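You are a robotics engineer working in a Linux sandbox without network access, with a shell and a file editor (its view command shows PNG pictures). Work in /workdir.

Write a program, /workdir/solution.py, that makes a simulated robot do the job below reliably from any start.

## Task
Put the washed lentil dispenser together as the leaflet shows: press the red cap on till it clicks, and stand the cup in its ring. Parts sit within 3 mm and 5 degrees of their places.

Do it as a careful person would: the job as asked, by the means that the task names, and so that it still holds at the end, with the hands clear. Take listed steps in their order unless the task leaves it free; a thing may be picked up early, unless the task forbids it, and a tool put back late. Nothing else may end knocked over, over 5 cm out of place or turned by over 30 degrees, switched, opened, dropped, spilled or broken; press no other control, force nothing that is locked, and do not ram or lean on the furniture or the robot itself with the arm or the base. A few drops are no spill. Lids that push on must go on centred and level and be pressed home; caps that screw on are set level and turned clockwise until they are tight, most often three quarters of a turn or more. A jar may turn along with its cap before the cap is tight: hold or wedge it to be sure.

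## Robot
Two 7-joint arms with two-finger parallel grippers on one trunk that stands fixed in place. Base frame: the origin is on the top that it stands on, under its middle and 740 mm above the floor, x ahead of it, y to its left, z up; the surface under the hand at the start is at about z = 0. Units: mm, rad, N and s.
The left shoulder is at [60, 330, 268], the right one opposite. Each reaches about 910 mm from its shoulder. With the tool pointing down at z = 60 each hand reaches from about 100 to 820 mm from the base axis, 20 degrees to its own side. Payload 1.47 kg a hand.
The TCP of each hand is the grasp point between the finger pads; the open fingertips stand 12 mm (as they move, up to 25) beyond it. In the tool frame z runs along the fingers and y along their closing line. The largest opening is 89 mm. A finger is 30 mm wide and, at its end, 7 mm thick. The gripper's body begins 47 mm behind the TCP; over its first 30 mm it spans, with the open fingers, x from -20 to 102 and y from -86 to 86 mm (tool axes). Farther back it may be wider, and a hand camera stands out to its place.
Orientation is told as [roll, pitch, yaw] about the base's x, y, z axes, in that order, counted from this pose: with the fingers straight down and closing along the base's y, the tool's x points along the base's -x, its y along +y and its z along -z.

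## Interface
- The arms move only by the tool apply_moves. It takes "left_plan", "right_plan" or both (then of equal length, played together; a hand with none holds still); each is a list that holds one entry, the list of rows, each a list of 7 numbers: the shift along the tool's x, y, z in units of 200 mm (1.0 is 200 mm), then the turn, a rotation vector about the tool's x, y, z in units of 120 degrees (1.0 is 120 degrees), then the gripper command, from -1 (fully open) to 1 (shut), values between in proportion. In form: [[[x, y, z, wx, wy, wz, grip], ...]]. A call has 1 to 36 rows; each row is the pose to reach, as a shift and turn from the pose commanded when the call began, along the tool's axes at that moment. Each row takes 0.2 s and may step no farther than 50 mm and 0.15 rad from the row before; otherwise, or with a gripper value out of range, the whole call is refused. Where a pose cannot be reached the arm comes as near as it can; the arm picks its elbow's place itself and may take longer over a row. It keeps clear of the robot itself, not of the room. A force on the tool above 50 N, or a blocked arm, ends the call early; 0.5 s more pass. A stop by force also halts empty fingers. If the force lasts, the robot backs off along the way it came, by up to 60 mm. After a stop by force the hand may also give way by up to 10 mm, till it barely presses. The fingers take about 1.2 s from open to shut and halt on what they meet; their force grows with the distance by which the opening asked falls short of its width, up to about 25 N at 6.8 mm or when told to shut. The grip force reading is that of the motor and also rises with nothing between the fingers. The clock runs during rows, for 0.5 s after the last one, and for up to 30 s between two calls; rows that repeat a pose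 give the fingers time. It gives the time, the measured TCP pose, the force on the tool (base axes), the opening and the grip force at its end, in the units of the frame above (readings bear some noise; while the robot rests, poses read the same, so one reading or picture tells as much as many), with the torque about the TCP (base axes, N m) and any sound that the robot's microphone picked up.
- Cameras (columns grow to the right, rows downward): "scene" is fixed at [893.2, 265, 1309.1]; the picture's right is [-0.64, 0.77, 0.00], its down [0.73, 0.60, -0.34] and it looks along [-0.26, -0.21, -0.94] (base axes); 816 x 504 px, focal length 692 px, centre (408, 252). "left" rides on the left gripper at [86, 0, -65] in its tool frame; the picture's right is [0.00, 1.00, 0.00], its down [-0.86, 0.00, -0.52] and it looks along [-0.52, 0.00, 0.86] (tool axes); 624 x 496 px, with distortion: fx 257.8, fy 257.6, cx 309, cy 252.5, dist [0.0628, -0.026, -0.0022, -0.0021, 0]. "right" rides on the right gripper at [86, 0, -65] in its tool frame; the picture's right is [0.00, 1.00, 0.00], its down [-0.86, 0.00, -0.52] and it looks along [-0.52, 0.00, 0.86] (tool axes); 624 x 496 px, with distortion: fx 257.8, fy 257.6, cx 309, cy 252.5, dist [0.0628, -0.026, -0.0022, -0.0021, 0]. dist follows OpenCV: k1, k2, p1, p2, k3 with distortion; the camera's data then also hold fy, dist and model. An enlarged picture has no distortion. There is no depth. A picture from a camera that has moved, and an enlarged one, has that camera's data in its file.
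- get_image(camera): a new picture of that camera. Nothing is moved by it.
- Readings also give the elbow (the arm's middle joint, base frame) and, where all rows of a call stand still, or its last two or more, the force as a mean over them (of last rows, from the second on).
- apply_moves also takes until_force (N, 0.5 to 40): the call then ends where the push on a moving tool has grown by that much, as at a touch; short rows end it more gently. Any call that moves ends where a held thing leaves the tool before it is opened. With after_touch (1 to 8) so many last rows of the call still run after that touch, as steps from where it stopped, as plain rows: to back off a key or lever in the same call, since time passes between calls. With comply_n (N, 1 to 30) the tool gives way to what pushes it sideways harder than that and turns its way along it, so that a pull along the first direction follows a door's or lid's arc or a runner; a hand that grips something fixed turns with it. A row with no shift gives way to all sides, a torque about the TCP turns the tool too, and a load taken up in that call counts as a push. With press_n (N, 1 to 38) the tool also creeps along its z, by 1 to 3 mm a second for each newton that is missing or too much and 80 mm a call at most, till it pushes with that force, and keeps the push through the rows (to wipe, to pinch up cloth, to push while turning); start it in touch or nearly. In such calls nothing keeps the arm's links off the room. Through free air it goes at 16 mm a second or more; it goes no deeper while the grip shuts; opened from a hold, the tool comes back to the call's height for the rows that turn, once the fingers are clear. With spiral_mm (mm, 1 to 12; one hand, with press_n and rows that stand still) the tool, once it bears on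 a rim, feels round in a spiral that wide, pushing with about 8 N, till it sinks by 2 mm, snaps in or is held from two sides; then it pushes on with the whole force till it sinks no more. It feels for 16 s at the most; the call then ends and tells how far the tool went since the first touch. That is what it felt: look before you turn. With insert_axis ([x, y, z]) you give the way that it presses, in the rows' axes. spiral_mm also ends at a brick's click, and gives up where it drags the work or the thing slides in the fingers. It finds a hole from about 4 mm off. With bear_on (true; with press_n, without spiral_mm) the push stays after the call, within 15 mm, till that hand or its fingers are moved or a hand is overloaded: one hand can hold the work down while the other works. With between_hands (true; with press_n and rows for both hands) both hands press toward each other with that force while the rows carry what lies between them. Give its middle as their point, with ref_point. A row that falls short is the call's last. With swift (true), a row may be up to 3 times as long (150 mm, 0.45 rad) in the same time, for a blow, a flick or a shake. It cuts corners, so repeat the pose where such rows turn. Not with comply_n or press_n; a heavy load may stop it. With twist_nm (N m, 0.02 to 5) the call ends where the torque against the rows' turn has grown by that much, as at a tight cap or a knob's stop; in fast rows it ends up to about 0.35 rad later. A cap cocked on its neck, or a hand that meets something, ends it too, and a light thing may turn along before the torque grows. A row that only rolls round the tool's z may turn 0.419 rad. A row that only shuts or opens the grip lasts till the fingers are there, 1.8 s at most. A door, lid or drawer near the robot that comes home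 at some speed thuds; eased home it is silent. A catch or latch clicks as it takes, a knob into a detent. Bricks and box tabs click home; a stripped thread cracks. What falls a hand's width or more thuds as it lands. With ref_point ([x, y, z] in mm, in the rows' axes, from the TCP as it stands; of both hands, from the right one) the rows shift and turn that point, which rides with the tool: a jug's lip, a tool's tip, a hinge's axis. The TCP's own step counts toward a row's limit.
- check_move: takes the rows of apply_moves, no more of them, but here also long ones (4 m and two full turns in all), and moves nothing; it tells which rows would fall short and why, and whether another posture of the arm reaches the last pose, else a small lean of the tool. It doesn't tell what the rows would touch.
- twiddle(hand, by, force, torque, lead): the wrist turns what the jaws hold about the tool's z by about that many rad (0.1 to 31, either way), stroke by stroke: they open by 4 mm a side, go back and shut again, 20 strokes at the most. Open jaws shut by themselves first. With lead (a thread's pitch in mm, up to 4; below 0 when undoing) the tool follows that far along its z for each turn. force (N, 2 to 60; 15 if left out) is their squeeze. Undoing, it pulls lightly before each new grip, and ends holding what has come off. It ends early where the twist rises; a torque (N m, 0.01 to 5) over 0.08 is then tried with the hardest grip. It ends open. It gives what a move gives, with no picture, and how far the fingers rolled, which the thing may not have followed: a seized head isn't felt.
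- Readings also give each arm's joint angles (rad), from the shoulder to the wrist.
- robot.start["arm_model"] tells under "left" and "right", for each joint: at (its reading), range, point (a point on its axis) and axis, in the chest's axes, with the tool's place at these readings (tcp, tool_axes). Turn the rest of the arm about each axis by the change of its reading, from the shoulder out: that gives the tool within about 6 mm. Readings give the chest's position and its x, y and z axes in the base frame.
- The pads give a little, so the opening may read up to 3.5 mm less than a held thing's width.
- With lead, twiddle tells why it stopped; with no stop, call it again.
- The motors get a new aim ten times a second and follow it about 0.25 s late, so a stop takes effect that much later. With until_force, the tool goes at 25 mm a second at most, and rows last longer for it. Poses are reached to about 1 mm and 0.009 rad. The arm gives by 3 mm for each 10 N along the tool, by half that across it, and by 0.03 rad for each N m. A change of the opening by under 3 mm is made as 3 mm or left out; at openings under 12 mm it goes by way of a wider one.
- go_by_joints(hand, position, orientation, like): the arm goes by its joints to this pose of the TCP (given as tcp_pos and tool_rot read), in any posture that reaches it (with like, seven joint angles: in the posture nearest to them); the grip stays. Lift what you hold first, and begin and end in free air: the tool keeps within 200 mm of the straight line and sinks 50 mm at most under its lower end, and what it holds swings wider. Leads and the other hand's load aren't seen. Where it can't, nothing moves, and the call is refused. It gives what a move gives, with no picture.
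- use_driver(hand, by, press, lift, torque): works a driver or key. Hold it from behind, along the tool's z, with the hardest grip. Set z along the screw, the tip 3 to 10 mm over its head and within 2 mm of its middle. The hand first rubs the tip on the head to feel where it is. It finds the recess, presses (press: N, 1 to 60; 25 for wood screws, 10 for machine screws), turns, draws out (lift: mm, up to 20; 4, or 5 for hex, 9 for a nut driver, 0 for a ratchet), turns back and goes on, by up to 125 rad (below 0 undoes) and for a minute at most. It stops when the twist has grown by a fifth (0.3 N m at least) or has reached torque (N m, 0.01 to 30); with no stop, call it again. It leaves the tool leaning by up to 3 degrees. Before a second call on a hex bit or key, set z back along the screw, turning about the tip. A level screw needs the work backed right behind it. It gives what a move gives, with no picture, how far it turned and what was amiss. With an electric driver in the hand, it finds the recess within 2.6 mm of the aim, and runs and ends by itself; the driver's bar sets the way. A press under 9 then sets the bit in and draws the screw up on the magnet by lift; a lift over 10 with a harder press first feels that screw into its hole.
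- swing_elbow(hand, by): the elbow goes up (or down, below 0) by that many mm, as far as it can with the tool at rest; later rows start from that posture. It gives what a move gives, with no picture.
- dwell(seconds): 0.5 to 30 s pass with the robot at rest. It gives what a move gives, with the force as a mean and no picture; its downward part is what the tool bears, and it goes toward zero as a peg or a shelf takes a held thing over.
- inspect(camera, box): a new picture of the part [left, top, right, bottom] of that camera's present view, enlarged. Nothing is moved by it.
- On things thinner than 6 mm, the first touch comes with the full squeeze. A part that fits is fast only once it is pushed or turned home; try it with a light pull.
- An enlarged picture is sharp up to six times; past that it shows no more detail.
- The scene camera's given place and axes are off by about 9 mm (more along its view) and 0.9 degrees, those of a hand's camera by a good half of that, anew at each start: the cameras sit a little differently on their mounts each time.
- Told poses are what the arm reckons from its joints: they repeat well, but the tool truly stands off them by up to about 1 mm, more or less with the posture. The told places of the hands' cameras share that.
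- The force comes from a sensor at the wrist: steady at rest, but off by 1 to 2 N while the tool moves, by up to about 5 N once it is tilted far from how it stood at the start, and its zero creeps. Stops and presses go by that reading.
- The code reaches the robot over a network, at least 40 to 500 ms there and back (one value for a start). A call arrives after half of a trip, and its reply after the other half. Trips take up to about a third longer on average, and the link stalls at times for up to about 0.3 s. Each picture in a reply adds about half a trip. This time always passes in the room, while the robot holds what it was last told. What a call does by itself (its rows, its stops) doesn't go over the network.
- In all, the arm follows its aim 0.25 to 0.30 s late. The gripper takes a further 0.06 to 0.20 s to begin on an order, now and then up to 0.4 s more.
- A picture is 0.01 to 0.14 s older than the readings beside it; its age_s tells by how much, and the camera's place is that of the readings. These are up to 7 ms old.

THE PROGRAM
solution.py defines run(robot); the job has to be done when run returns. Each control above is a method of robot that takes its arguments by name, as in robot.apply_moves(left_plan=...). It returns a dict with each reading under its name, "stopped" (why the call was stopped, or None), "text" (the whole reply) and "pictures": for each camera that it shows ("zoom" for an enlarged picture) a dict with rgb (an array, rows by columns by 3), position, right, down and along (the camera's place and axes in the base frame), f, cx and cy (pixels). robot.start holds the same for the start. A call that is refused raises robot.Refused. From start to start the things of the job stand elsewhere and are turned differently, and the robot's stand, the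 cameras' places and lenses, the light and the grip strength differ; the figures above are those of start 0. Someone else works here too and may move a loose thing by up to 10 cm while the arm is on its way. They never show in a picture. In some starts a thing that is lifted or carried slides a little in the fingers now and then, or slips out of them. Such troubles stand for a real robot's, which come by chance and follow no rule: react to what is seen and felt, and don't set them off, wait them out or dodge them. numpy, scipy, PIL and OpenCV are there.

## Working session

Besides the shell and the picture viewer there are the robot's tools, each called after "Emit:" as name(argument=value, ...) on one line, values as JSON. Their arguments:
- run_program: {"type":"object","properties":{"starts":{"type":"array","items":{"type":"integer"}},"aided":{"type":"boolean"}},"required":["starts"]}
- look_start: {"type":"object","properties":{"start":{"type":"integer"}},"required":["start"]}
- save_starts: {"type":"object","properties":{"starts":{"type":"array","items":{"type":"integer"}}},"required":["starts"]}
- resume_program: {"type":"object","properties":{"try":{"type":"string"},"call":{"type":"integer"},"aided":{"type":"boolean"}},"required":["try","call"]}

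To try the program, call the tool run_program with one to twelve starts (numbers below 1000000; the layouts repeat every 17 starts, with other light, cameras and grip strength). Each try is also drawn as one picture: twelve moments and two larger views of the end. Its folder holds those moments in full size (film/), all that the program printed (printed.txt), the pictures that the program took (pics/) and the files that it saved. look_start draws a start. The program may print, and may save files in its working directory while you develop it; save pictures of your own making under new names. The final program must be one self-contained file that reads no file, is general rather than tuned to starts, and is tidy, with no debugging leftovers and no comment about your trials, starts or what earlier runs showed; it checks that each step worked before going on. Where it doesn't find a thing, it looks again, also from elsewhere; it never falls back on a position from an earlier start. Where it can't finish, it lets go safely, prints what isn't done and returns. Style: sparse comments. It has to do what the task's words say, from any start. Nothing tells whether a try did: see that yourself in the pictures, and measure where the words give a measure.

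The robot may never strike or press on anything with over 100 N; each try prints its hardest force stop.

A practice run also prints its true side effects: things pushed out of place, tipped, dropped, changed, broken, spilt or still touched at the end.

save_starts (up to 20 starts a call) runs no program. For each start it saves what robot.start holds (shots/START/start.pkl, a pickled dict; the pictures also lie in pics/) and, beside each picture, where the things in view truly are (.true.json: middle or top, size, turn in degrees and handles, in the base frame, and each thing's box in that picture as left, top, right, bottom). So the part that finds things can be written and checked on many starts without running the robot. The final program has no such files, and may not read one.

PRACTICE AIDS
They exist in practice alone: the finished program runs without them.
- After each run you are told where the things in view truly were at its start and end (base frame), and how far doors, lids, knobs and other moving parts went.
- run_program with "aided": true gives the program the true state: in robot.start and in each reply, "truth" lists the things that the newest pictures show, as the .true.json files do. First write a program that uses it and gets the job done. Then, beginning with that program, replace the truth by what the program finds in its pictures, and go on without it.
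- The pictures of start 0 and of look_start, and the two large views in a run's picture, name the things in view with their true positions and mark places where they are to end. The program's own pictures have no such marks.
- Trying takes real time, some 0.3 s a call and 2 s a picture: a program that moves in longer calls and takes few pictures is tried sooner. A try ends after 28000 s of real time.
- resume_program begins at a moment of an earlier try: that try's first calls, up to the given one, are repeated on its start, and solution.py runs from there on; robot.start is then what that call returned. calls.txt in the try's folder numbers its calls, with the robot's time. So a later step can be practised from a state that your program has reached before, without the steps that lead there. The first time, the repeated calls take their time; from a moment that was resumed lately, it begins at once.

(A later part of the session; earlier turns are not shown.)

```bash
cd /workdir/dev && cat g_job.py
```

```text
# ---------------------------------------------------------------- the job

KNOB_FACE, CAP_FACE = at(22), turn(Z, 180) @ at(18)
Plan = namedtuple("Plan", "cost take down")

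# Where a part is lined up, one go after another: two shifts across its way in, and a roll.
SHIFTS = [(0, 0, 0), (0, 0, 3.5), (0, 0, -3.5), (1.2, 0, 0), (-1.2, 0, 0), (0, 1.2, 0), (0, -1.2, 0)]
WHEEL_SHIFTS = [(x, 0, 0) for x in (0, 0.7, -0.7, 0, 1.4, -1.4, 0.35, -0.35)]


def aligned(name, T, reference):
    """The same pose of the part, counted so that it is turned least from the reference."""
    return min((T @ S for S in SEATS[name].turns), key=lambda one: apart(one, reference)[1])


def roll_of(name, T, seat):
    return np.degrees(rotvec((inv(seat) @ aligned(name, T, seat))[:3, :3])[0])


class Job:
    def __init__(self, robot):
        self.link, self.world = Link(robot), World()
        self.places, self.fitted = self.world.places, self.world.fitted
        self.arms = [Arm(self.link, self.world, side) for side in ("right", "left")]
        self.arms[0].other, self.arms[1].other = self.arms[::-1]
        self.eyes = Eyes(self.world, self.arms)
        self.grips = all_grips()
        self.surveyed, self.lost, self.fumbled = False, set(), False
        self.goes, self.fumbles, self.checks = Counter(), Counter(), Counter()

    def seat(self, name):
        return self.places[SEATS[name].mate] @ SEATS[name].T

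    def seat_by_stand(self, name):
        return self.places[name] if name == "stand" else self.seat_by_stand(SEATS[name].mate) @ SEATS[name].T

    def takes(self, name):
        """Ways to take the part; close to the dispenser, if need be, also those that can't lift it straight up."""
        T, ways = self.places[name], []
        for lift in [LIFT] + [LEVEL] * bool(norm((T - self.places["stand"])[:2, 3]) < 120):
            ways = ways or [way._replace(cost=way.cost + self.fumbles[arm, name])
                            for arm in self.arms for way in ways_to_take(arm, name, [T], self.grips[name], lift)]
        return ways

    def fits(self, name, grips=None, arms=None):
        """Ways to fit the part; the fingers keep well clear of the stand's shelf unless that has led nowhere."""
        ways, margin = [], 2.4 * (name in ("tray", "cup") and self.goes[len(self.fitted)] < 6)
        for arm in arms or self.arms:
            own = ways_to_fit(arm, name, self.seat(name), grips or self.grips[name], margin)
            if own and name == "cap":
                backings = ways_to_push(arm.other, self.places["axle"] @ KNOB_FACE)
                own = [way._replace(cost=with_backing(way, backings)[0]) for way in own]
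            ways += [way._replace(cost=way.cost + 2 * self.fumbles[arm, name]) for way in own if way.cost < np.inf]
        return ways

    def refits(self, name):
        """Ways to fit the part that begin by taking it where it sits, close to its seat."""
        ways = []
        for arm in self.arms:
            fits = self.fits(name, arms=[arm])
            tools = [aligned(name, self.places[name], self.seat(name) @ way.part) @ way.grip.T for way in fits]
            options = [way._replace(tools=[aloft(G @ BACK_OFF), G @ BACK_OFF, G]) for way, G in zip(fits, tools)]
            ways += rate(arm, options, [name])
        return ways

    def via_table(self, name, takes, fits):
        """Ways to take the part and set it down where a grip that fits can take it, each with its cost in all."""
        def at_spots(spots, ways):
            return [way for arm in self.arms for way in ways_to_take(arm, name, spots, used(ways, arm, 9))]

        plans = []
        for _ in range(8 if takes and fits else 0):
            spots = free_places(self.world, name, 8)
            retakes = followed(at_spots(spots, fits), fits)
            for spot in spots:
                alike = [spot @ S for S in SEATS[name].turns]
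                retake = cheapest(way for way in retakes if any(np.allclose(T, way.part) for T in alike))
                downs = at_spots([spot], takes) if retake else []
                take = cheapest(followed(takes, downs))
                if take:
                    down = cheapest(way for way in downs if way.arm is take.arm and way.grip is take.grip)
                    plans.append(Plan(take.cost + retake.cost, take, down))
            if len(plans) > 3:
                break
        return plans

    def plan(self, name):
        """A way to take the part, and a way to set it down for another grip if it can't go straight to its seat."""
        takes, fits = self.takes(name), self.fits(name)
        if not takes or not fits:
            return None
        plans = [Plan(way.cost, way, None) for way in followed(takes, fits)]
        at_best = cheapest(takes).cost + min(way.cost + way.grip.cost for way in fits) + 2.5
        if not plans or cheapest(plans).cost > at_best:
            plans += self.via_table(name, takes, fits)
        return cheapest(plans) or Plan(np.inf, cheapest(takes), None)

    def make_room(self, name):
        """Picks up the loose part that keeps this one from being taken or fitted."""
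        def distance(other):
            return min(norm((self.places[other] - self.places[hemmed])[:2, 3]) for hemmed in (name, "stand"))

        for other in sorted(set(self.undone()[1:]) & set(self.places), key=distance)[:3]:
            way, place = cheapest(self.takes(other)), self.places.pop(other)
            helps = way and self.takes(name) and self.fits(name)
            self.places[other] = place
            if helps:
                return self.take(other, way)
        raise Missing(name, "lies so that no grip takes it to its seat")

    def grasp(self, name, arm, grip, part, posture):
        arm.grip(grip.opening)
        arm.travel(posture)
        views = []
        for back in (85, 35):
            part = self.eyes.watch(arm, name, part, views)
            arm.glide(part @ grip.T @ at(z=-back))
        part = self.eyes.watch(arm, name, part, views)
        arm.settle(part @ grip.T @ at(z=-35))
        arm.way_out = [arm.T]
        arm.move(part @ grip.T, 3, until_force=6)
        if not near(arm.T, part @ grip.T, 3, 2):
            self.fumbles[arm, name] += 1
            raise Missing(name, "was not reached: the fingers met something")
        self.eyes.watch(arm, name, part, views)
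        arm.grip(0)
        if arm.gap < 1 or abs(arm.gap - grip.width) > 5:
            if arm.gap > grip.width:
                self.eyes.note_rest(name)
            arm.grip(grip.opening)
            raise Missing(name)
        arm.held, arm.hold, arm.pinch = name, inv(arm.T) @ self.places.pop(name), grip
        arm.way_out, arm.settled_hold, arm.clarity = [], arm.hold, 1.0

    def take(self, name, way):
        arm = way.arm
        arm.other.park()
        self.grasp(name, arm, way.grip, way.part, way.postures[0])
        arm.get_from_under()
        arm.glide(at(z=20) @ arm.T, 4)
        arm.glide(at(z=120) @ arm.T, 20)
        self.eyes.see_held(arm)

    def let_go(self, arm):
        arm.relax()
        self.places[arm.held] = arm.T @ arm.hold
        arm.held, arm.way_out = None, []
        arm.grip(arm.pinch.opening)
        arm.glide(arm.T @ at(z=-25), 5)
        arm.glide(arm.T @ at(z=-60), 20)

    def set_down(self, way):
        arm, name = way.arm, way.arm.held
        arm.other.park()
        arm.travel(way.postures[-1])
        if not self.fumbled:
            self.eyes.see_held(arm)
        goal = way.part @ inv(arm.hold)
        arm.glide(at(z=70 if self.fumbled else 30) @ goal)
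        arm.rest = arm.force
        arm.move(at(z=-2) @ goal, 3, until_force=4)
        if self.fumbled or not near(arm.T, goal, 4, 2):
            self.lost.add(name)
        self.fumbled = False
        self.let_go(arm)
        arm.rise()

    def put_away(self, arm):
        """Sets the held part down wherever there is room: upright if it can, or else as it is held."""
        for attitude in [None] * 6 + [arm.T @ arm.hold] * 6:
            way = cheapest(ways_to_take(arm, arm.held, free_places(self.world, arm.held, 12, attitude), [arm.grip_now]))
            if way:
                self.fumbled |= attitude is not None
                return self.set_down(way)
        raise Setback(f"there is no room to set the {arm.held} down")

    def line_up(self, arm, place):
        """Brings the held part to this place, counted from its seat, by sight, and gives the seat."""
        for _ in range(3):
            seat = self.eyes.see_seat(arm)
            there = near(arm.T @ arm.hold, seat @ place, 1, 0.7)
            arm.settle(seat @ place @ inv(arm.hold))
            if there:
                break
        return seat

    def push_home(self, arm, seat, axis, step=1.5, **options):
        """Pushes the held part along the axis as far as its seat; tells how far short it stays."""
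        def short():
            return (seat - arm.T @ arm.hold)[:3, 3] @ axis

        for _ in range(2):
            if short() > 1.5 and (arm.rest - arm.force) @ axis < 3:
                arm.move(pose((short() + 1) * axis) @ arm.T, step, **{"until_force": 5, **options})
        return short()

    def lower(self, arm, seat):
        """A part that is hard to see in the hand is also let go a little short, to be looked at and put right."""
        return self.push_home(arm, seat, -Z, 2.5, until_force=4) < (7 if arm.pinch.blind or arm.held == "cup" else 3.5)

    def slide_tray(self, arm, seat):
        """Weaves the tray down between the rails and slides it to its stop."""
        arm.hold = arm.hold @ inv(TIPPED)
        drop, shares = (arm.T @ arm.hold - seat)[2, 3] - 3, np.arange(1, 37) / 36
        arm.nudge(np.outer(1.6 * np.sin(8 * np.pi * shares), seat[:3, 0]) - np.outer(drop * shares, Z), until_force=10)
        if self.push_home(arm, seat @ at(y=-9), seat[:3, 1], 4, until_force=8, comply_n=3) > 10:
            raise Fumbled("the tray does not go in")
        self.push_home(arm, seat @ at(y=3), seat[:3, 1], 2, until_force=5)
        arm.relax()
        arm.move(at(z=-2.5) @ arm.T, 1.5, until_force=4)
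        return True

    def thread_axle(self, arm, seat):
        """The collar enters only when centred and barely pressed, so the last stretch is made weaving."""
        axis = -seat[:3, 0]
        if self.push_home(arm, seat @ at(6), axis, 2, until_force=4) > 2:
            return False
        phases = np.arange(1, 13) * np.pi / 6
        weave = np.c_[-phases / 6, np.sin(phases), 1.5 * np.sin(2 * phases)] @ seat[:3, :3].T
        for _ in range(12):
            if (arm.T @ arm.hold - seat)[:3, 3] @ axis > 1.8 or (arm.rest - arm.force) @ axis > 4:
                break
            arm.nudge(weave)
        arm.relax()
        self.square_wheel(arm, seat)
        return True

    def square_wheel(self, arm, seat):
        """The wheel has play on the axle; rocking the knob leaves both of them straight."""
        roll = roll_of("axle", arm.T @ arm.hold, seat)
        rolls = np.r_[np.linspace(0, 5 - roll, 5), np.linspace(5, -5, 6) - roll, np.linspace(-5, 0, 3) - roll]
        axle = arm.T @ arm.hold
        arm.play([axle @ turn(X, degrees) @ inv(arm.hold) for degrees in rolls])

    def set_finger(self, way, name, face):
        """Sets the hand's shut fingers on an end face of the axle or cap."""
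        arm = way.arm
        arm.grip(0)
        arm.travel(way.postures[0])
        self.places[name] = self.eyes.see(arm, name, self.places[name], 2, 0.5)
        arm.glide(finger_on(self.places[name] @ face @ at(18), way.part))
        arm.way_out, arm.rest = [arm.T], arm.force
        arm.settle(finger_on(self.places[name] @ face @ at(4), way.part))
        arm.glide(finger_on(self.places[name] @ face @ at(1), way.part), 1)

    def back_knob(self, way):
        """Sets the other hand on the knob, clear of this way, so that the axle can't slide out."""
        backing = with_backing(way, ways_to_push(way.arm.other, self.places["axle"] @ KNOB_FACE))[1]
        if not backing:
            raise Setback("no hand can back the knob")
        way.arm.park()
        self.set_finger(backing, "axle", KNOB_FACE)
        return backing

    def squeeze(self, arm, axis, force):
        """Both hands work toward that force between them and keep their lines; tells whether it clicked."""
        hands = {arm: axis, arm.other: -axis}
        lines = {hand: hand.T for hand in hands}
        for _ in range(30):
            push, backing = ((hand.rest - hand.force) @ inward for hand, inward in hands.items())
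            missing = force - (push + backing) / 2
            if abs(missing) < 1.2 or (force and (abs(push - backing) > 7 or (arm.T - lines[arm])[:3, 3] @ axis > 14)):
                break
            step = np.clip(0.45 * missing, -2.5, 1.3)
            forced_back = (arm.other.T - lines[arm.other])[:3, 3] @ axis
            shift = np.clip(0.25 * (backing - push) - 0.7 * max(0, forced_back - 1.5), -1.3, 1.3)
            advances = {arm: step + shift, arm.other: step * (push > 1.5) - shift}
            plans = {}
            for hand, inward in hands.items():
                depth = (hand.T - lines[hand])[:3, 3] @ inward + advances[hand]
                plans[f"{hand.side}_plan"] = hand.rows([pose(depth * inward) @ lines[hand]] * 3)
            reply = self.link.call("apply_moves", **plans)
            if reply["stopped"] or (force and self.link.clicked):
                break

    def start_cap(self, arm, seat):
        """Slips the cap over the pin and pushes as hard as the grip allows."""
        axis, self.link.clicked = seat[:3, 0], False
        for depth in (-9, -6):
            arm.move(pose(((seat @ at(depth) - arm.T @ arm.hold)[:3, 3] @ axis) * axis) @ arm.T, 1.5)
            if (arm.rest - arm.force) @ axis > 1.5:
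                return False
        self.squeeze(arm, axis, 6)
        entered = (inv(seat) @ arm.T @ arm.hold)[0, 3] > -6
        for force in (16, 0)[not entered or self.link.clicked:]:
            self.squeeze(arm, axis, force)
        return entered

    def click_cap(self, arm, backing):
        """The cap would slide in a grip, so it is pressed on its end face."""
        push = with_backing(backing, ways_to_push(arm, self.places["cap"] @ CAP_FACE))[1]
        if not push:
            raise Setback("no hand can press the cap")
        arm.rise()
        self.set_finger(push, "cap", CAP_FACE)
        for force in (35, 0):
            self.squeeze(arm, self.seat("cap")[:3, 0], force)
        self.withdraw()
        if not self.link.clicked:
            raise Setback("the cap did not click")
        self.places["cap"] = self.seat("cap")

    def insert(self, way):
        """From the line-up place into the seat, if need be a little to each side; then lets go and looks."""
        arm, name = way.arm, way.arm.held
        enter = {"tray": self.slide_tray, "axle": self.thread_axle, "cap": self.start_cap}.get(name, self.lower)
        for a, b, roll in WHEEL_SHIFTS if name == "wheel" else SHIFTS:
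            change = at(0, b, a + 0.5) if name in ("axle", "cap") else at(a, b, 0)
            if name == "axle":
                change = change @ turn(X, roll + roll_of("wheel", self.places["wheel"], self.seat("wheel")))
            seat = self.line_up(arm, pose(way.offsets[-1]) @ change @ way.part)
            arm.way_out.append(arm.T)
            arm.rest = arm.force
            if enter(arm, seat):
                break
            arm.glide(arm.way_out.pop(), 5)
        else:
            raise Fumbled(f"the {name} does not go in")
        self.let_go(arm)

    def regrasp(self, name, way):
        way.arm.other.park()
        part = aligned(name, self.places[name], self.seat(name) @ way.part)
        self.grasp(name, way.arm, way.grip, part, way.postures[0])

    def centre(self, name, goal):
        """Shifts a part within its play by just as much as it was seen to be off; gives the arm that did it."""
        way, part = cheapest(self.refits(name)), self.places[name]
        if not way:
            raise Setback(f"no grip takes the {name} where it is")
        arm = way.arm
        self.regrasp(name, way)
        arm.hold = inv(arm.T) @ part
        arm.glide(at(z=3) @ arm.T, 1.5)
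        arm.settle(at(z=3) @ goal @ inv(arm.hold))
        arm.rest = arm.force
        self.lower(arm, goal)
        self.let_go(arm)
        return arm

    def confirm(self, arm, name):
        """Looks whether the part sits in its place, and counts it as fitted if so."""
        arm.rise()
        views = self.eyes.look_over(arm, name)
        seat = self.seat_by_stand(name) if name == "lid" else self.eyes.see_mate(arm, name, views)
        self.places[SEATS[name].mate] = seat @ inv(SEATS[name].T)
        T = aligned(name, self.eyes.see(arm, name, self.places[name], (3, 3, 1.2), 3, views), seat)
        if name == "cup" and near(T, seat, 5, 4):
            standing = pose((*T[:2, 3], seat[2, 3]), seat[:3, :3])
            T = self.eyes.see(arm, name, standing, (3, 3, 0.1), (0.1, 0.1, 3), views)
        self.places[name], shift = T, (inv(seat) @ T)[:3, 3]
        self.checks[name] += 1
        if name in ("lid", "cup") and self.checks[name] < 4 and near(T, seat, 5, 7) and norm(shift[:2]) > 1.7:
            return self.confirm(self.centre(name, seat), name)
        turned = angle(T[:3, 0], seat[:3, 0]) if name in ("wheel", "axle", "cap") else apart(T, seat)[1]
        proud = (name == "axle" and shift[0] > 1.8) or (name == "lid" and angle(T[:3, 2], Z) > 2.5)
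        if norm(shift) > 2.8 or turned > 4 or proud:
            raise Setback(f"the {name} is not home")
        self.fitted.append(name)

    def install(self, way):
        arm, name = way.arm, way.arm.held
        backing = self.back_knob(way) if name == "cap" else arm.other.park()
        arm.travel(way.postures[0])
        self.eyes.see_held(arm)
        self.eyes.see_stand(arm)
        for offset in way.offsets:
            arm.way_out.append(arm.T)
            gently = {} if offset is way.offsets[0] else {"until_force": 8}
            arm.glide(self.seat(name) @ pose(offset) @ way.part @ inv(arm.hold), 12, **gently)
            if offset is way.offsets[-2]:
                self.eyes.see_seat(arm)
        self.insert(way)
        if name == "cap" and not self.link.clicked:
            self.click_cap(arm, backing)
        self.confirm(arm, name)

    def reseat(self, name, way):
        """Takes a part that sits badly where it is, and puts it in anew."""
        arm, seat = way.arm, self.seat(name)
        if name == "cap":
            self.click_cap(arm, self.back_knob(way))
        else:
            self.regrasp(name, way)
            out = seat[:3, :3] @ way.offsets[-1]
            done = np.clip((arm.T @ arm.hold - seat)[:3, 3] @ unit(out), 0, 0.6 * norm(out))
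            arm.glide(pose(out - done * unit(out)) @ arm.T, 4)
            self.insert(way)
        self.confirm(arm, name)

    def advance(self, name):
        """One go at the part, from wherever it is now."""
        holder = next((arm for arm in self.arms if arm.held), None)
        if holder and (self.fumbled or holder.held != name):
            return self.put_away(holder)
        if not holder:
            if name not in self.places:
                raise Missing(name, "has not been seen")
            if near(aligned(name, self.places[name], self.seat(name)), self.seat(name), 25, 15):
                way = cheapest(self.refits(name) if name != "cap" else self.fits(name))
                if way:
                    return self.reseat(name, way)
            plan = self.plan(name)
            if not plan:
                return self.make_room(name)
            self.take(name, plan.take)
            if plan.down:
                return self.set_down(plan.down)
            holder = plan.take.arm
        way = cheapest(self.fits(name, [holder.grip_now], [holder]))
        return self.install(way) if way else self.put_away(holder)

    def withdraw(self):
        """Takes both hands out into the open; a part that has left the fingers is to be looked for below them."""
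        for arm in self.arms:
            if arm.held and self.link.call("dwell", seconds=1.5) and arm.gap < 1:
                place = arm.T @ arm.hold
                self.places[arm.held] = at(z=KINDS[arm.held].height - apply(place, SHAPES[arm.held].centre)[2]) @ place
                self.lost.add(arm.held)
                self.fumbled, arm.held = False, None
            while arm.way_out:
                arm.move(arm.way_out.pop(), 6, until_force=12)
            arm.rise()

    def review(self):
        for name in self.eyes.review():
            self.fitted.remove(name)
            self.lost.add(name)

    def find_lost(self):
        if self.lost & {"stand", *self.fitted}:
            self.eyes.search("stand")
            self.lost -= {"stand", *self.fitted}
            self.review()
        for name in sorted(self.lost):
            self.eyes.search(name)
            self.lost.remove(name)

    def undone(self):
        return [name for name in SEATS if name not in self.fitted]

    def take_note(self, setback):
        if isinstance(setback, Missing):
            self.lost.add(setback.name)
        for arm in self.arms:
            if arm.held and isinstance(setback, Fumbled):
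                self.fumbled = True
                self.fumbles[arm, arm.held] += 1
                self.lost.add("stand")

    def work(self):
        """Goes from step to step until all is done, or until one step has been begun too often."""
        while self.goes[len(self.fitted)] < 14:
            self.goes[len(self.fitted)] += 1
            try:
                self.withdraw()
                if not self.surveyed:
                    self.eyes.survey()
                    self.surveyed = True
                self.find_lost()
                if self.undone():
                    self.advance(self.undone()[0])
                else:
                    self.review()
                    if not self.undone():
                        return
            except FAULTS as setback:
                print(f"Setback: {setback}.")
                self.take_note(setback)

    def stand_down(self):
        """Sets down what is still held and takes the hands clear."""
        for arm in self.arms * 2:
            try:
                self.withdraw()
                if arm.held:
                    self.fumbled = True
                    self.put_away(arm)
                arm.park()
            except FAULTS as setback:
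                print(f"Setback: {setback}.")


def run(robot):
    job = Job(robot)
    job.work()
    job.stand_down()
    print(f"Not fitted: {', '.join(job.undone())}." if job.undone() else "The dispenser is put together.")
```

```bash
cd /workdir/dev && cat x_log.py; cat e_arm.py
```

```text
# ======== development logging
import pickle, time, traceback, os, sys
np.set_printoptions(suppress=True,precision=1,linewidth=170)
NAMES={'stand':'dispenser stand','tray':'drip tray','housing':'wheel housing','wheel':'paddle wheel','axle':'knob axle','cap':'axle cap','hopper':'lentil hopper','sieve':'stone sieve','lid':'hopper lid','cup':'portion cup','leaflet':'dispenser leaflet','left board':'wheel board','right board':'hopper board','basket':'clothes basket'}
_L=dict(n=0,pic=0,truth={},clock=0,t0=time.process_time(),job=None)
_f=open('log.txt','w');_sees=open('sees.pkl','wb');_matches=open('matches.pkl','wb')
def log(*a): _print('%d'%_L['n'],*a,file=_f,flush=True)
_print=print
def say(*a): log('PRINT',*a);_print(_L['n'],len(_L['job'].fitted),*[str(x)[:90] for x in a])
def _v(v): return ','.join('%g'%(round(float(x),1)+0) for x in v)
def _d(A,B):
    d=difference(A,B);return '%s|%s'%(_v(d[:3]),_v(np.degrees(d[3:])))
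_call=Link.call
def call(self,control,**k):
    try: r=_call(self,control,**k)
    except Setback as e: log('REFUSED',e);raise
    _L['n']+=1;_L['clock']=r.get('clock',_L['clock'])
    for t in r.get('truth',[]) or []: _L['truth'][t['name']]=t
    if control=='apply_moves':
        o={a:b for a,b in k.items() if 'plan' not in a}
        for s in('left','right'):
            if s+'_plan' in k and (o or r['stopped'] or not np.any(np.abs(np.array(k[s+'_plan'][0])[:,:6])>1e-6)) and len(k)-len(o)==1:
                log('  move',s,len(k[s+'_plan'][0]),o,'->',_v(r[s+'_tcp_pos']),'F',_v(r[s+'_wrist_force']),'gap',r[s+'_finger_gap'],r['stopped'] or '')
    if 'heard' in r['text']: log('  HEARD',r['text'].partition('heard')[2][:60].replace('\n',' '))
    if r['stopped'] and 'as much as was asked' not in r['stopped']: log('  STOP',control,r['stopped'])
    return r
Link.call=call
_look=Arm.look
def look(self,points):
    v=_look(self,points);v.n=_L['n'];v.pic=self.link.reading['pictures']['zoom'];return v
Arm.look=look
def _truth(n,T):
    t=_L['truth'].get(NAMES[n])
    if not t or T is None: return ''
    return 'err %s y %.1f/%d t %.1f/%d'%(_v(apply(T,SHAPES[n].centre)-t['centre']),heading(T[:3,0]),t['yaw'],angle(T[:3,2],Z),t['tilt'])
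def _overlay(v,n,T,tag):
    if not hasattr(v,'im'): v.im=np.ascontiguousarray((v.rgb[...,::-1]*255).astype(np.uint8))
    P,D,ok=SHAPES[n].outline(apply(inv(T),v.eye));P=apply(T,P)
    for u in v.project(P[ok&v.shows(P)]): cv2.circle(v.im,tuple(int(q) for q in u*8),8,(255,0,255) if tag else (0,255,255),-1,cv2.LINE_AA,3)
    cv2.imwrite('o%04d.jpg'%v.n,v.im,[cv2.IMWRITE_JPEG_QUALITY,85])
_fit=fit
def fit(name,guess,views,covers,*a):
    m=_fit(name,guess,views,covers,*a)
    if sys._getframe(1).f_code.co_name=='match' and len(a)>2 and a[0][0]==3: _L['slides']=_L.get('slides',[])+['%.2f'%m.quality]
    elif sys._getframe(1).f_code.co_name=='match':
        j=_L['job'];held=any(x.held==name for x in j.arms)
        log('see',name,'held' if held else '','q %.2f seen %.2f'%(m.quality,m.seen),'v%d'%len(views),'d',_d(guess,m.T),_truth(name,m.T))
        [_overlay(v,name,m.T,held) for v in views];v=views[-1]
        pickle.dump(dict(n=v.n,name=name,T=m.T,q=m.quality,held=held,covers=covers,told=v.told,cam=v.T,f=v.f,mid=v.middle,hand=v.hand,truth=_L['truth'].get(NAMES[name]),fitted=list(j.fitted)),_sees);_sees.flush()
    return m
_bm=best_match
def best_match(name,spot,views,covers,upset=False):
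    m=_bm(name,spot,views,covers,upset)
    pickle.dump(dict(n=[v.n for v in views],name=name,spot=spot,upset=upset,T=m.T,q=m.quality,covers=covers,cams=[(v.T,v.f,v.middle,v.hand) for v in views],truth=_L['truth'].get(NAMES[name])),_matches);_matches.flush()
    log('match',name,spot,'upset' if upset else '',len(views),'q %.2f seen %.2f'%(m.quality,m.seen),_truth(name,m.T));return m
def _wrap(cls,name,show):
    f=getattr(cls,name)
    def g(self,*a,**k):
        try: r=f(self,*a,**k)
        except Setback as e: log(name,'SETBACK',e);raise
        show(self,r,*a);return r
    setattr(cls,name,g)
def _way(w): return w and '%s cost %.1f grip %s z %s lean %.0f'%(w.arm.side,w.cost,w.grip.T[:3,3],w.grip.T[:3,2],angle(w.tools[1][:3,2],-Z))
_wrap(Eyes,'calibrate',lambda s,r,arm:log('calibrated',arm.side,_d(np.eye(4),arm.correction),_truth('stand',s.places['stand'])))
_wrap(Job,'plan',lambda s,r,name:log('NO PLAN',name) if not r else log('PLAN',name,'%.1f'%r[0],_way(r[1]),'DOWN',r[2] and r[2].part[:3,3]))
def _held(s,r,arm,*a):
    if _L.get('slides'): log('slides',*_L.pop('slides'),'->',_truth(arm.held,arm.T@arm.hold))
_wrap(Eyes,'see_held',_held)
def _save(s,r,*a):
    j=_L['job'];pickle.dump(dict(places=dict(j.places),fitted=list(j.fitted),cor=[x.correction for x in j.arms],open=[x.opening for x in j.arms],held=[(x.held,x.hold,x.held and tuple(x.pinch)) for x in j.arms]),open('state%04d.pkl'%_L['n'],'wb'));log('STATE',j.fitted,a)
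_wrap(Eyes,'survey',_save);_wrap(Job,'confirm',lambda s,r,arm,n:_save(s,r,n))
_init=Job.__init__
def init(self,robot):
    if robot.start['clock']>1:
        robot.start['pictures']={s:robot.get_image(camera=s)['pictures'][s] for s in('left','right')}
    _init(self,robot);_L['job']=self
    if os.path.exists('/workdir/dev/resume.pkl') and robot.start['clock']>1:
        d=pickle.load(open('/workdir/dev/resume.pkl','rb'));self.places.update(d['places']);self.fitted+=d['fitted']
        for x,c,o,h in zip(self.arms,d['cor'],d['open'],d['held']): x.correction,x.opening=c,o;x.held,x.hold,x.pinch=h[0],h[1],h[0] and Grip(*h[2])
        self.eyes.survey=lambda:None
Job.__init__=init
_run=run
def run(robot):
    globals()['print']=say
    try: _run(robot)
    except Exception: log(traceback.format_exc());_print(traceback.format_exc().strip().split('\n')[-1][-200:])
    try:
        tr=_L['truth'];t=tr[NAMES['stand']];P={'stand':pose(t['centre'])@turn(Z,t['yaw'])@pose(-SHAPES['stand'].centre)};out=[]
        for n in SEATS:
            P[n]=P[SEATS[n].mate]@SEATS[n].T;out.append('%s %s'%(n,_v(apply(inv(P[n]),np.array(tr[NAMES[n]]['centre']))-SHAPES[n].centre+(0,0,.7))))
        log('TRUE',*out)
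    except Exception: pass
    log('END');_print('calls',_L['n'],'clock',_L['clock'],'cpu %.0f'%(time.process_time()-_L['t0']))
_wrap(Job,'lower',lambda s,r,arm,seat:log('lower',arm.held,r,(inv(seat)@arm.T@arm.hold)[:3,3]))
_confirm=Job.confirm
def confirm(self,arm,name):
    try: return _confirm(self,arm,name)
    finally:
        if name in self.places: log('confirm',name,_d(LEVEL,inv(self.seat(name))@aligned(name,self.places[name],self.seat(name))),'axis',_v(apply(inv(self.seat('housing')),self.places[name][:3,3])[:2]) if 'housing' in self.places else '')
Job.confirm=confirm
_centre=Job.centre
def centre(self,name,goal):
    log('centre',name,_d(self.places[name],goal));return _centre(self,name,goal)
Job.centre=centre


class World:
    """Where things are believed to be."""

    def __init__(self):
        self.places = {"room": np.eye(4), "unseen": np.eye(4)}
        self.fitted = []

    def put(self, name, T):
        """Notes a thing's place; the fitted parts go with the stand."""
        for part in self.fitted if name == "stand" else ():
            self.places[part] = T @ inv(self.places[name]) @ self.places[part]
        self.places[name] = T

    def room(self, balls, skip=(), enough=50.0):
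        """Least distance between each set of balls and the things, as far as it is less than enough."""
        flat = balls.reshape(-1, 4)
        room = np.minimum(flat[:, 2] - flat[:, 3], enough)
        for name, T in self.places.items():
            if name not in skip:
                shape, local = SHAPES[name], apply(inv(T), flat[:, :3])
                close = shape.beyond(local) - flat[:, 3] < room
                room[close] = np.minimum(room[close], shape.distance(local[close]) - flat[close, 3])
        return room.reshape(balls.shape[:-1]).min(-1)

    def covers(self, T):
        """The things that may hide something at this place."""
        return {name: place for name, place in self.places.items()
                if name in ("stand", *SEATS) and norm((place - T)[:2, 3]) < 100 + SHAPES[name].radius}


# ---------------------------------------------------------------- arms

TRAVEL_ROOM = 22.0
JOINT_WEIGHTS = np.array([1.0, 1.0, 0.7, 0.7, 0.5, 0.5, 0.25])
LONGEST_LEG = np.array([0.7, 0.7, 0.9, 0.9, 1.2, 1.2, 2.8])


def downward(azimuth, pitch=0.0, side=0.0):
    """The hand from above, its camera toward the azimuth and its fingers swung that way by the pitch."""
    return turn(Z, azimuth) @ turn(Y, -pitch) @ turn(X, 180 + side)


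class Link:
    """Passes calls to the robot and keeps its latest readings."""

    def __init__(self, robot):
        self.robot, self.reading, self.last = robot, dict(robot.start), None
        self.clicked = False

    def call(self, control, **arguments):
        try:
            reply = getattr(self.robot, control)(**arguments)
        except self.robot.Refused as refusal:
            raise Setback(f"{control} was refused: {refusal}")
        self.reading.update(reply)
        self.last = control
        self.clicked |= any(sound in reply["text"].partition("heard:")[2] for sound in ("snap", "click"))
        return reply


class Arm:
    def __init__(self, link, world, side):
        start = link.reading
        self.link, self.world, self.side, self.other = link, world, side, None
        chest = pose(start["chest position"], rot(rotvec(np.array(start["chest axes"]).T)))
        self.chain = Chain(start["arm_model"][side], chest)
        self.lens = {key: value for key, value in start["pictures"][side].items() if key != "rgb"}
        self.size = np.array(start["pictures"][side]["rgb"].shape[1::-1])
        self.mount = inv(self.T) @ camera_pose(self.lens)
        self.correction = np.eye(4)
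        self.opening = OPEN
        self.held, self.pinch, self.hold, self.settled_hold, self.clarity = None, None, None, None, 0.0
        self.way_out, self.rest, self.bumps = [], np.zeros(3), np.zeros((0, 7))
        self.outward = np.sign(self.chain.shoulder[1])
        homes = self.chain.postures((pose(self.chain.shoulder + (290, 10 * self.outward, 130)) @ downward(0))[None])[0]
        self.home = homes[self.strain(homes).argmin()]
        self.parked = self.balls(self.home)

    def read(self, name):
        return np.array(self.link.reading[f"{self.side}_{name}"], float)

    @property
    def T(self):
        return pose(self.read("tcp_pos"), Rotation.from_euler("xyz", self.read("tool_rot")).as_matrix()) @ DOWN

    @property
    def q(self):
        return self.read("joint angles")

    @property
    def gap(self):
        return float(self.read("finger_gap"))

    @property
    def force(self):
        return self.read("wrist_force")

    @property
    def grip_now(self):
        return self.pinch._replace(T=inv(self.hold))

    def hand(self):
        balls = hand_balls(self.gap)
        return balls if self.held is None else np.r_[balls, load_balls(self.held, self.hold)]

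    def balls(self, q=None):
        q = self.q if q is None else q
        base = [(*self.chain.shoulder[:2], z, 80) for z in (70, 170, 270)]
        return np.r_[carried(self.chain.forward(q)[0], self.hand()), self.chain.link_balls(q), base]

    def room(self, q):
        """Least distance of the arm, hand and load from everything else, for each posture."""
        hand = carried(self.chain.forward(q)[0], self.hand())
        whole = np.concatenate([hand, self.chain.link_balls(q)], -2)
        return np.min([self.world.room(whole), ball_room(whole, self.other.balls()),
                       ball_room(hand, self.balls()[-3:]), self.bump_room(q)], axis=0)

    def bump_room(self, q):
        """Distance from the postures in which the arm has met something unknown."""
        return 100 * norm((q[..., None, :] - self.bumps) * JOINT_WEIGHTS).min(-1, initial=1)

    def shoulder_room(self, q):
        others = set(SHAPES) - {"leaflet" if "leaflet" in self.world.places else "unseen"}
        return self.world.room(self.chain.shoulder_balls(q), others, 10)

    def strain(self, q):
        """A cost for awkward postures and for those in which the shoulder brushes the leaflet."""
        room = self.shoulder_room(q)
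        return self.chain.strain(q) + 0.16 * (10 - room) + 7 * ramp(room, 6, 2) + 15 * ramp(self.bump_room(q), 40, 25)

    def route(self, goal, margin=TRAVEL_ROOM):
        """Postures that lead to the goal through free space, found on a lazily checked roadmap."""
        ends = np.array([self.q, goal])
        tools, slack = self.chain.forward(ends)[0], np.minimum(self.room(ends) - 2, margin)
        raised = [self.chain.follow(ends, at(z=rise) @ tools, 6, 200.0)[0] for rise in (50, 110, 190)]
        known = np.concatenate([ends, *raised])
        spread = RNG.dirichlet(np.full(8, 0.3), 150) @ known + RNG.normal(0, 0.3, (150, 7)) - 0.2 * np.eye(7)[1]
        nodes = np.r_[known[2:], spread]
        nodes = nodes[(self.chain.margin(nodes) > 0.1) & (self.shoulder_room(nodes) >= self.shoulder_room(ends).min())]
        nodes = np.r_[ends, nodes[self.room(nodes) > margin + 5]]
        lengths = norm((nodes[:, None] - nodes) * JOINT_WEIGHTS) + 0.2
        checked = set()
        while len(checked) < 500:
            before = dijkstra(lengths, indices=1, return_predecessors=True)[1]
            if before[0] < 0:
                break
            path = [0]
            while path[-1] != 1:
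                path.append(before[path[-1]])
            for a, b in zip(path, path[1:]):
                if (a, b) not in checked:
                    checked |= {(a, b), (b, a)}
                    qs = np.linspace(nodes[a], nodes[b], 2 + int(lengths[a, b] / 0.03))
                    needed = (slack + 60 * norm((qs[:, None] - ends) * JOINT_WEIGHTS)).min(1)
                    if (self.room(qs) < np.minimum(needed, margin)).any():
                        lengths[a, b] = lengths[b, a] = 0
                        break
            else:
                return nodes[path]
        if margin > 12:
            return self.route(goal, margin - 4)
        raise NoWay(f"no free way for the {self.side} arm")

    def go(self, q):
        """One leg by the joints; tells why it stopped, if it did."""
        T = self.chain.forward(q)[0] @ DOWN
        angles = Rotation.from_matrix(T[:3, :3]).as_euler("xyz")
        try:
            return self.link.call("go_by_joints", hand=self.side, position=T[:3, 3].tolist(),
                                  orientation=angles.tolist(), like=q.tolist())["stopped"]
        except Setback:
            return self.play(self.chain.forward(np.linspace(self.q, q, 37)[1:])[0])

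    def travel(self, goal):
        """Goes to a posture; with a load in short, and so slow, legs."""
        route, longest = self.route(goal), LONGEST_LEG * (0.17 if self.held else 1)
        for a, b in zip(route, route[1:]):
            legs = np.linspace(a, b, 1 + int(np.ceil((np.abs(b - a) / longest).max())))
            for before, q in zip(legs, legs[1:]):
                stopped = self.go(q)
                if stopped and "left the tool" not in stopped:
                    self.bumps = np.r_[self.bumps, [self.q]]
                    self.go(before)
                if stopped:
                    raise Setback(f"the {self.side} arm was stopped: {stopped}")

    def visit(self, tools):
        """Goes to the first of these tool poses that is easy to reach."""
        tools = np.array(tools)
        q, miss = self.chain.follow(self.chain.postures(tools), tools[:, None])
        room = self.room(q)
        cost = 0.3 * np.arange(len(tools))[:, None] + 0.3 * norm((q - self.q) * JOINT_WEIGHTS) + self.strain(q)
        cost = np.where((miss < 1) & (room > TRAVEL_ROOM), cost + 20 / room.clip(1, 60), np.inf).ravel()
        if cost.min() == np.inf:
            raise NoWay(f"the {self.side} arm cannot get there")
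        self.travel(q.reshape(-1, 7)[cost.argmin()])

    def park(self):
        if np.abs(self.q - self.home).max() > 0.2:
            self.travel(self.home)

    def azimuth(self, point):
        return heading(point - self.chain.shoulder)

    def aimed(self, orientation, point, distance):
        """The tool pose of that orientation from which the camera sees the point clear of the fingers."""
        return pose(point) @ orientation @ pose(-apply(self.mount, distance * unit((0, -0.2, 1))))

    def look(self, points):
        """An enlarged picture that holds these points."""
        if self.link.last not in ("dwell", "inspect"):
            self.link.call("dwell", seconds=0.5)
        local = apply(inv(self.T @ self.mount @ self.correction), points)
        flat = np.clip(local[:, :2] / np.maximum(local[:, 2:], 1), -1.3, 1.3)
        squares = (flat ** 2).sum(1, keepdims=True)
        k1, k2 = self.lens.get("dist", (0, 0))[:2]
        pixels = self.lens["f"] * flat * (1 + k1 * squares + k2 * squares ** 2) + (self.lens["cx"], self.lens["cy"])
        low, high = np.clip(pixels.min(0), 0, self.size), np.clip(pixels.max(0), 0, self.size)
        half = np.clip(((high - low) / self.size).max(), 1 / 7, 0.95) * self.size / 2
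        middle = np.clip((low + high) / 2, half, self.size - half)
        reply = self.link.call("inspect", camera=self.side, box=np.r_[middle - half, middle + half].tolist())
        return View(reply["pictures"]["zoom"], self.correction, carried(self.T, jaw_balls(self.gap)))

    def assess(self, paths, hands, skip):
        """A cost and the postures for each path of straight tool moves; the cost is infinite where it can't be done."""
        costs, postures = np.full(len(paths), np.inf), np.zeros((*paths.shape[:2], 7))
        live = np.flatnonzero((paths[:, :, 2, 2] < -0.25).all(1)
                              & (norm(apply(paths, -150 * Z) - self.chain.shoulder) < 790).all(1))
        if not len(live):
            return costs, postures
        dense = np.concatenate(np.linspace(paths[live, :-1], paths[live, 1:], 6), axis=1)
        room = self.world.room(carried(dense, hands[live, None]), [*skip, "unseen"], 10).min(1)
        live, room = live[room > 0.6], room[room > 0.6]
        if not len(live):
            return costs, postures
        q, track, cost = self.chain.postures(paths[live, 0]), [], 0
        for k in range(paths.shape[1]):
            q, miss = self.chain.follow(q, paths[live, k, None], 4)
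            links = self.chain.link_balls(q)
            free = np.minimum(self.world.room(links, ["unseen"]), ball_room(links, self.other.parked))
            swing = np.abs(q - track[-1]).max(-1) if track else 0 * miss
            possible = (miss < 0.3) & (free > 10) & (swing < 0.9)
            cost = np.maximum(cost, np.where(possible, self.strain(q) + 10 / free.clip(1, 50), np.inf))
            track.append(q)
        costs[live] = cost.min(1) + 1.5 / room.clip(1, 10) + 1.5 * (1 + paths[live, 0, 2, 2])
        postures[live] = np.stack(track, 2)[np.arange(len(live)), cost.argmin(1)]
        return costs, postures

    def rows(self, poses):
        grip = 1 - 2 * self.opening / OPEN
        local = inv(self.T) @ np.array(poses)
        turns = rotvec(local[:, :3, :3]) / np.radians(120)
        return [np.c_[local[:, :3, 3] / 200, turns, np.full(len(local), grip)].tolist()]

    def play(self, poses, **options):
        return self.link.call("apply_moves", **{f"{self.side}_plan": self.rows(poses)}, **options)["stopped"]

    def nudge(self, shifts, **options):
        """Rows that count from the pose last commanded, so that a push is kept."""
        self.play([pose(shift) @ self.T for shift in shifts], **options)

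    def move(self, goal, step=30.0, **options):
        """A straight move; tells why it stopped, if it did."""
        while True:
            poses = between(self.T, goal, step)
            stopped = self.play(poses[:36], **options)
            if stopped or len(poses) <= 36:
                return stopped

    def glide(self, goal, step=30.0, **options):
        stopped = self.move(goal, step, **options)
        if stopped or not near(self.T, goal, 5, 2):
            raise Setback(f"the {self.side} hand fell short: {stopped}")

    def settle(self, goal):
        for _ in range(3):
            if not near(self.T, goal, 3, 2):
                self.glide(goal, 5, until_force=7)
            elif not near(self.T, goal, 0.3, 0.2):
                self.glide(goal)

    def relax(self):
        """Gives way until the hand bears no more than it did in free air."""
        for _ in range(3):
            if norm(self.force - self.rest) > 1.6:
                self.nudge([0.35 * (self.force - self.rest)] * 2)

    def grip(self, opening):
        if opening != self.opening:
            self.opening = opening
            self.play([self.T])

    def scraping(self, aside, skip):
        """How many points of the hand and its load would touch on a way that goes a little up, aside, and then up."""
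        stops = np.array([0 * Z, aside[2] * Z, aside, aside + 140 * Z])
        shifts = np.concatenate([np.linspace(a, b, 1 + int(norm(b - a) / 3))[1:] for a, b in zip(stops, stops[1:])])
        balls = carried(self.T, self.hand())[:, None] + np.insert(shifts, 3, 0, axis=1)
        return ramp(self.world.room(balls, skip, 2), 2, -1).sum()

    def get_from_under(self):
        """Draws the hand and its load aside if the dispenser is in their way up."""
        start, straight = self.T, self.scraping(0 * Z, set(SHAPES) - {"stand", *self.world.fitted})
        if straight < 1:
            return
        asides = [apply(T, (run, 0, up)) for T in spins(Z, 16) for run in (35, 65, 100) for up in (4, 8, 12)]
        misses = self.chain.follow(np.tile(self.q, (len(asides), 1)), [pose(a) for a in asides] @ start, 4)[1]
        costs = misses + [self.scraping(aside, ["unseen"]) + norm(aside) / 200 for aside in asides]
        if costs.min() < 0.5 * straight:
            aside = asides[costs.argmin()]
            for stop in (aside[2] * Z, aside):
                self.glide(pose(stop) @ start, 4, until_force=5)

    def rise(self):
        """Goes up until there is room to travel."""
        for _ in range(4):
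            if self.room(self.q[None])[0] > TRAVEL_ROOM:
                return
            self.get_from_under()
            if self.chain.follow(self.q, at(z=35) @ self.T, 4)[1] < 1:
                self.move(at(z=35) @ self.T)
```

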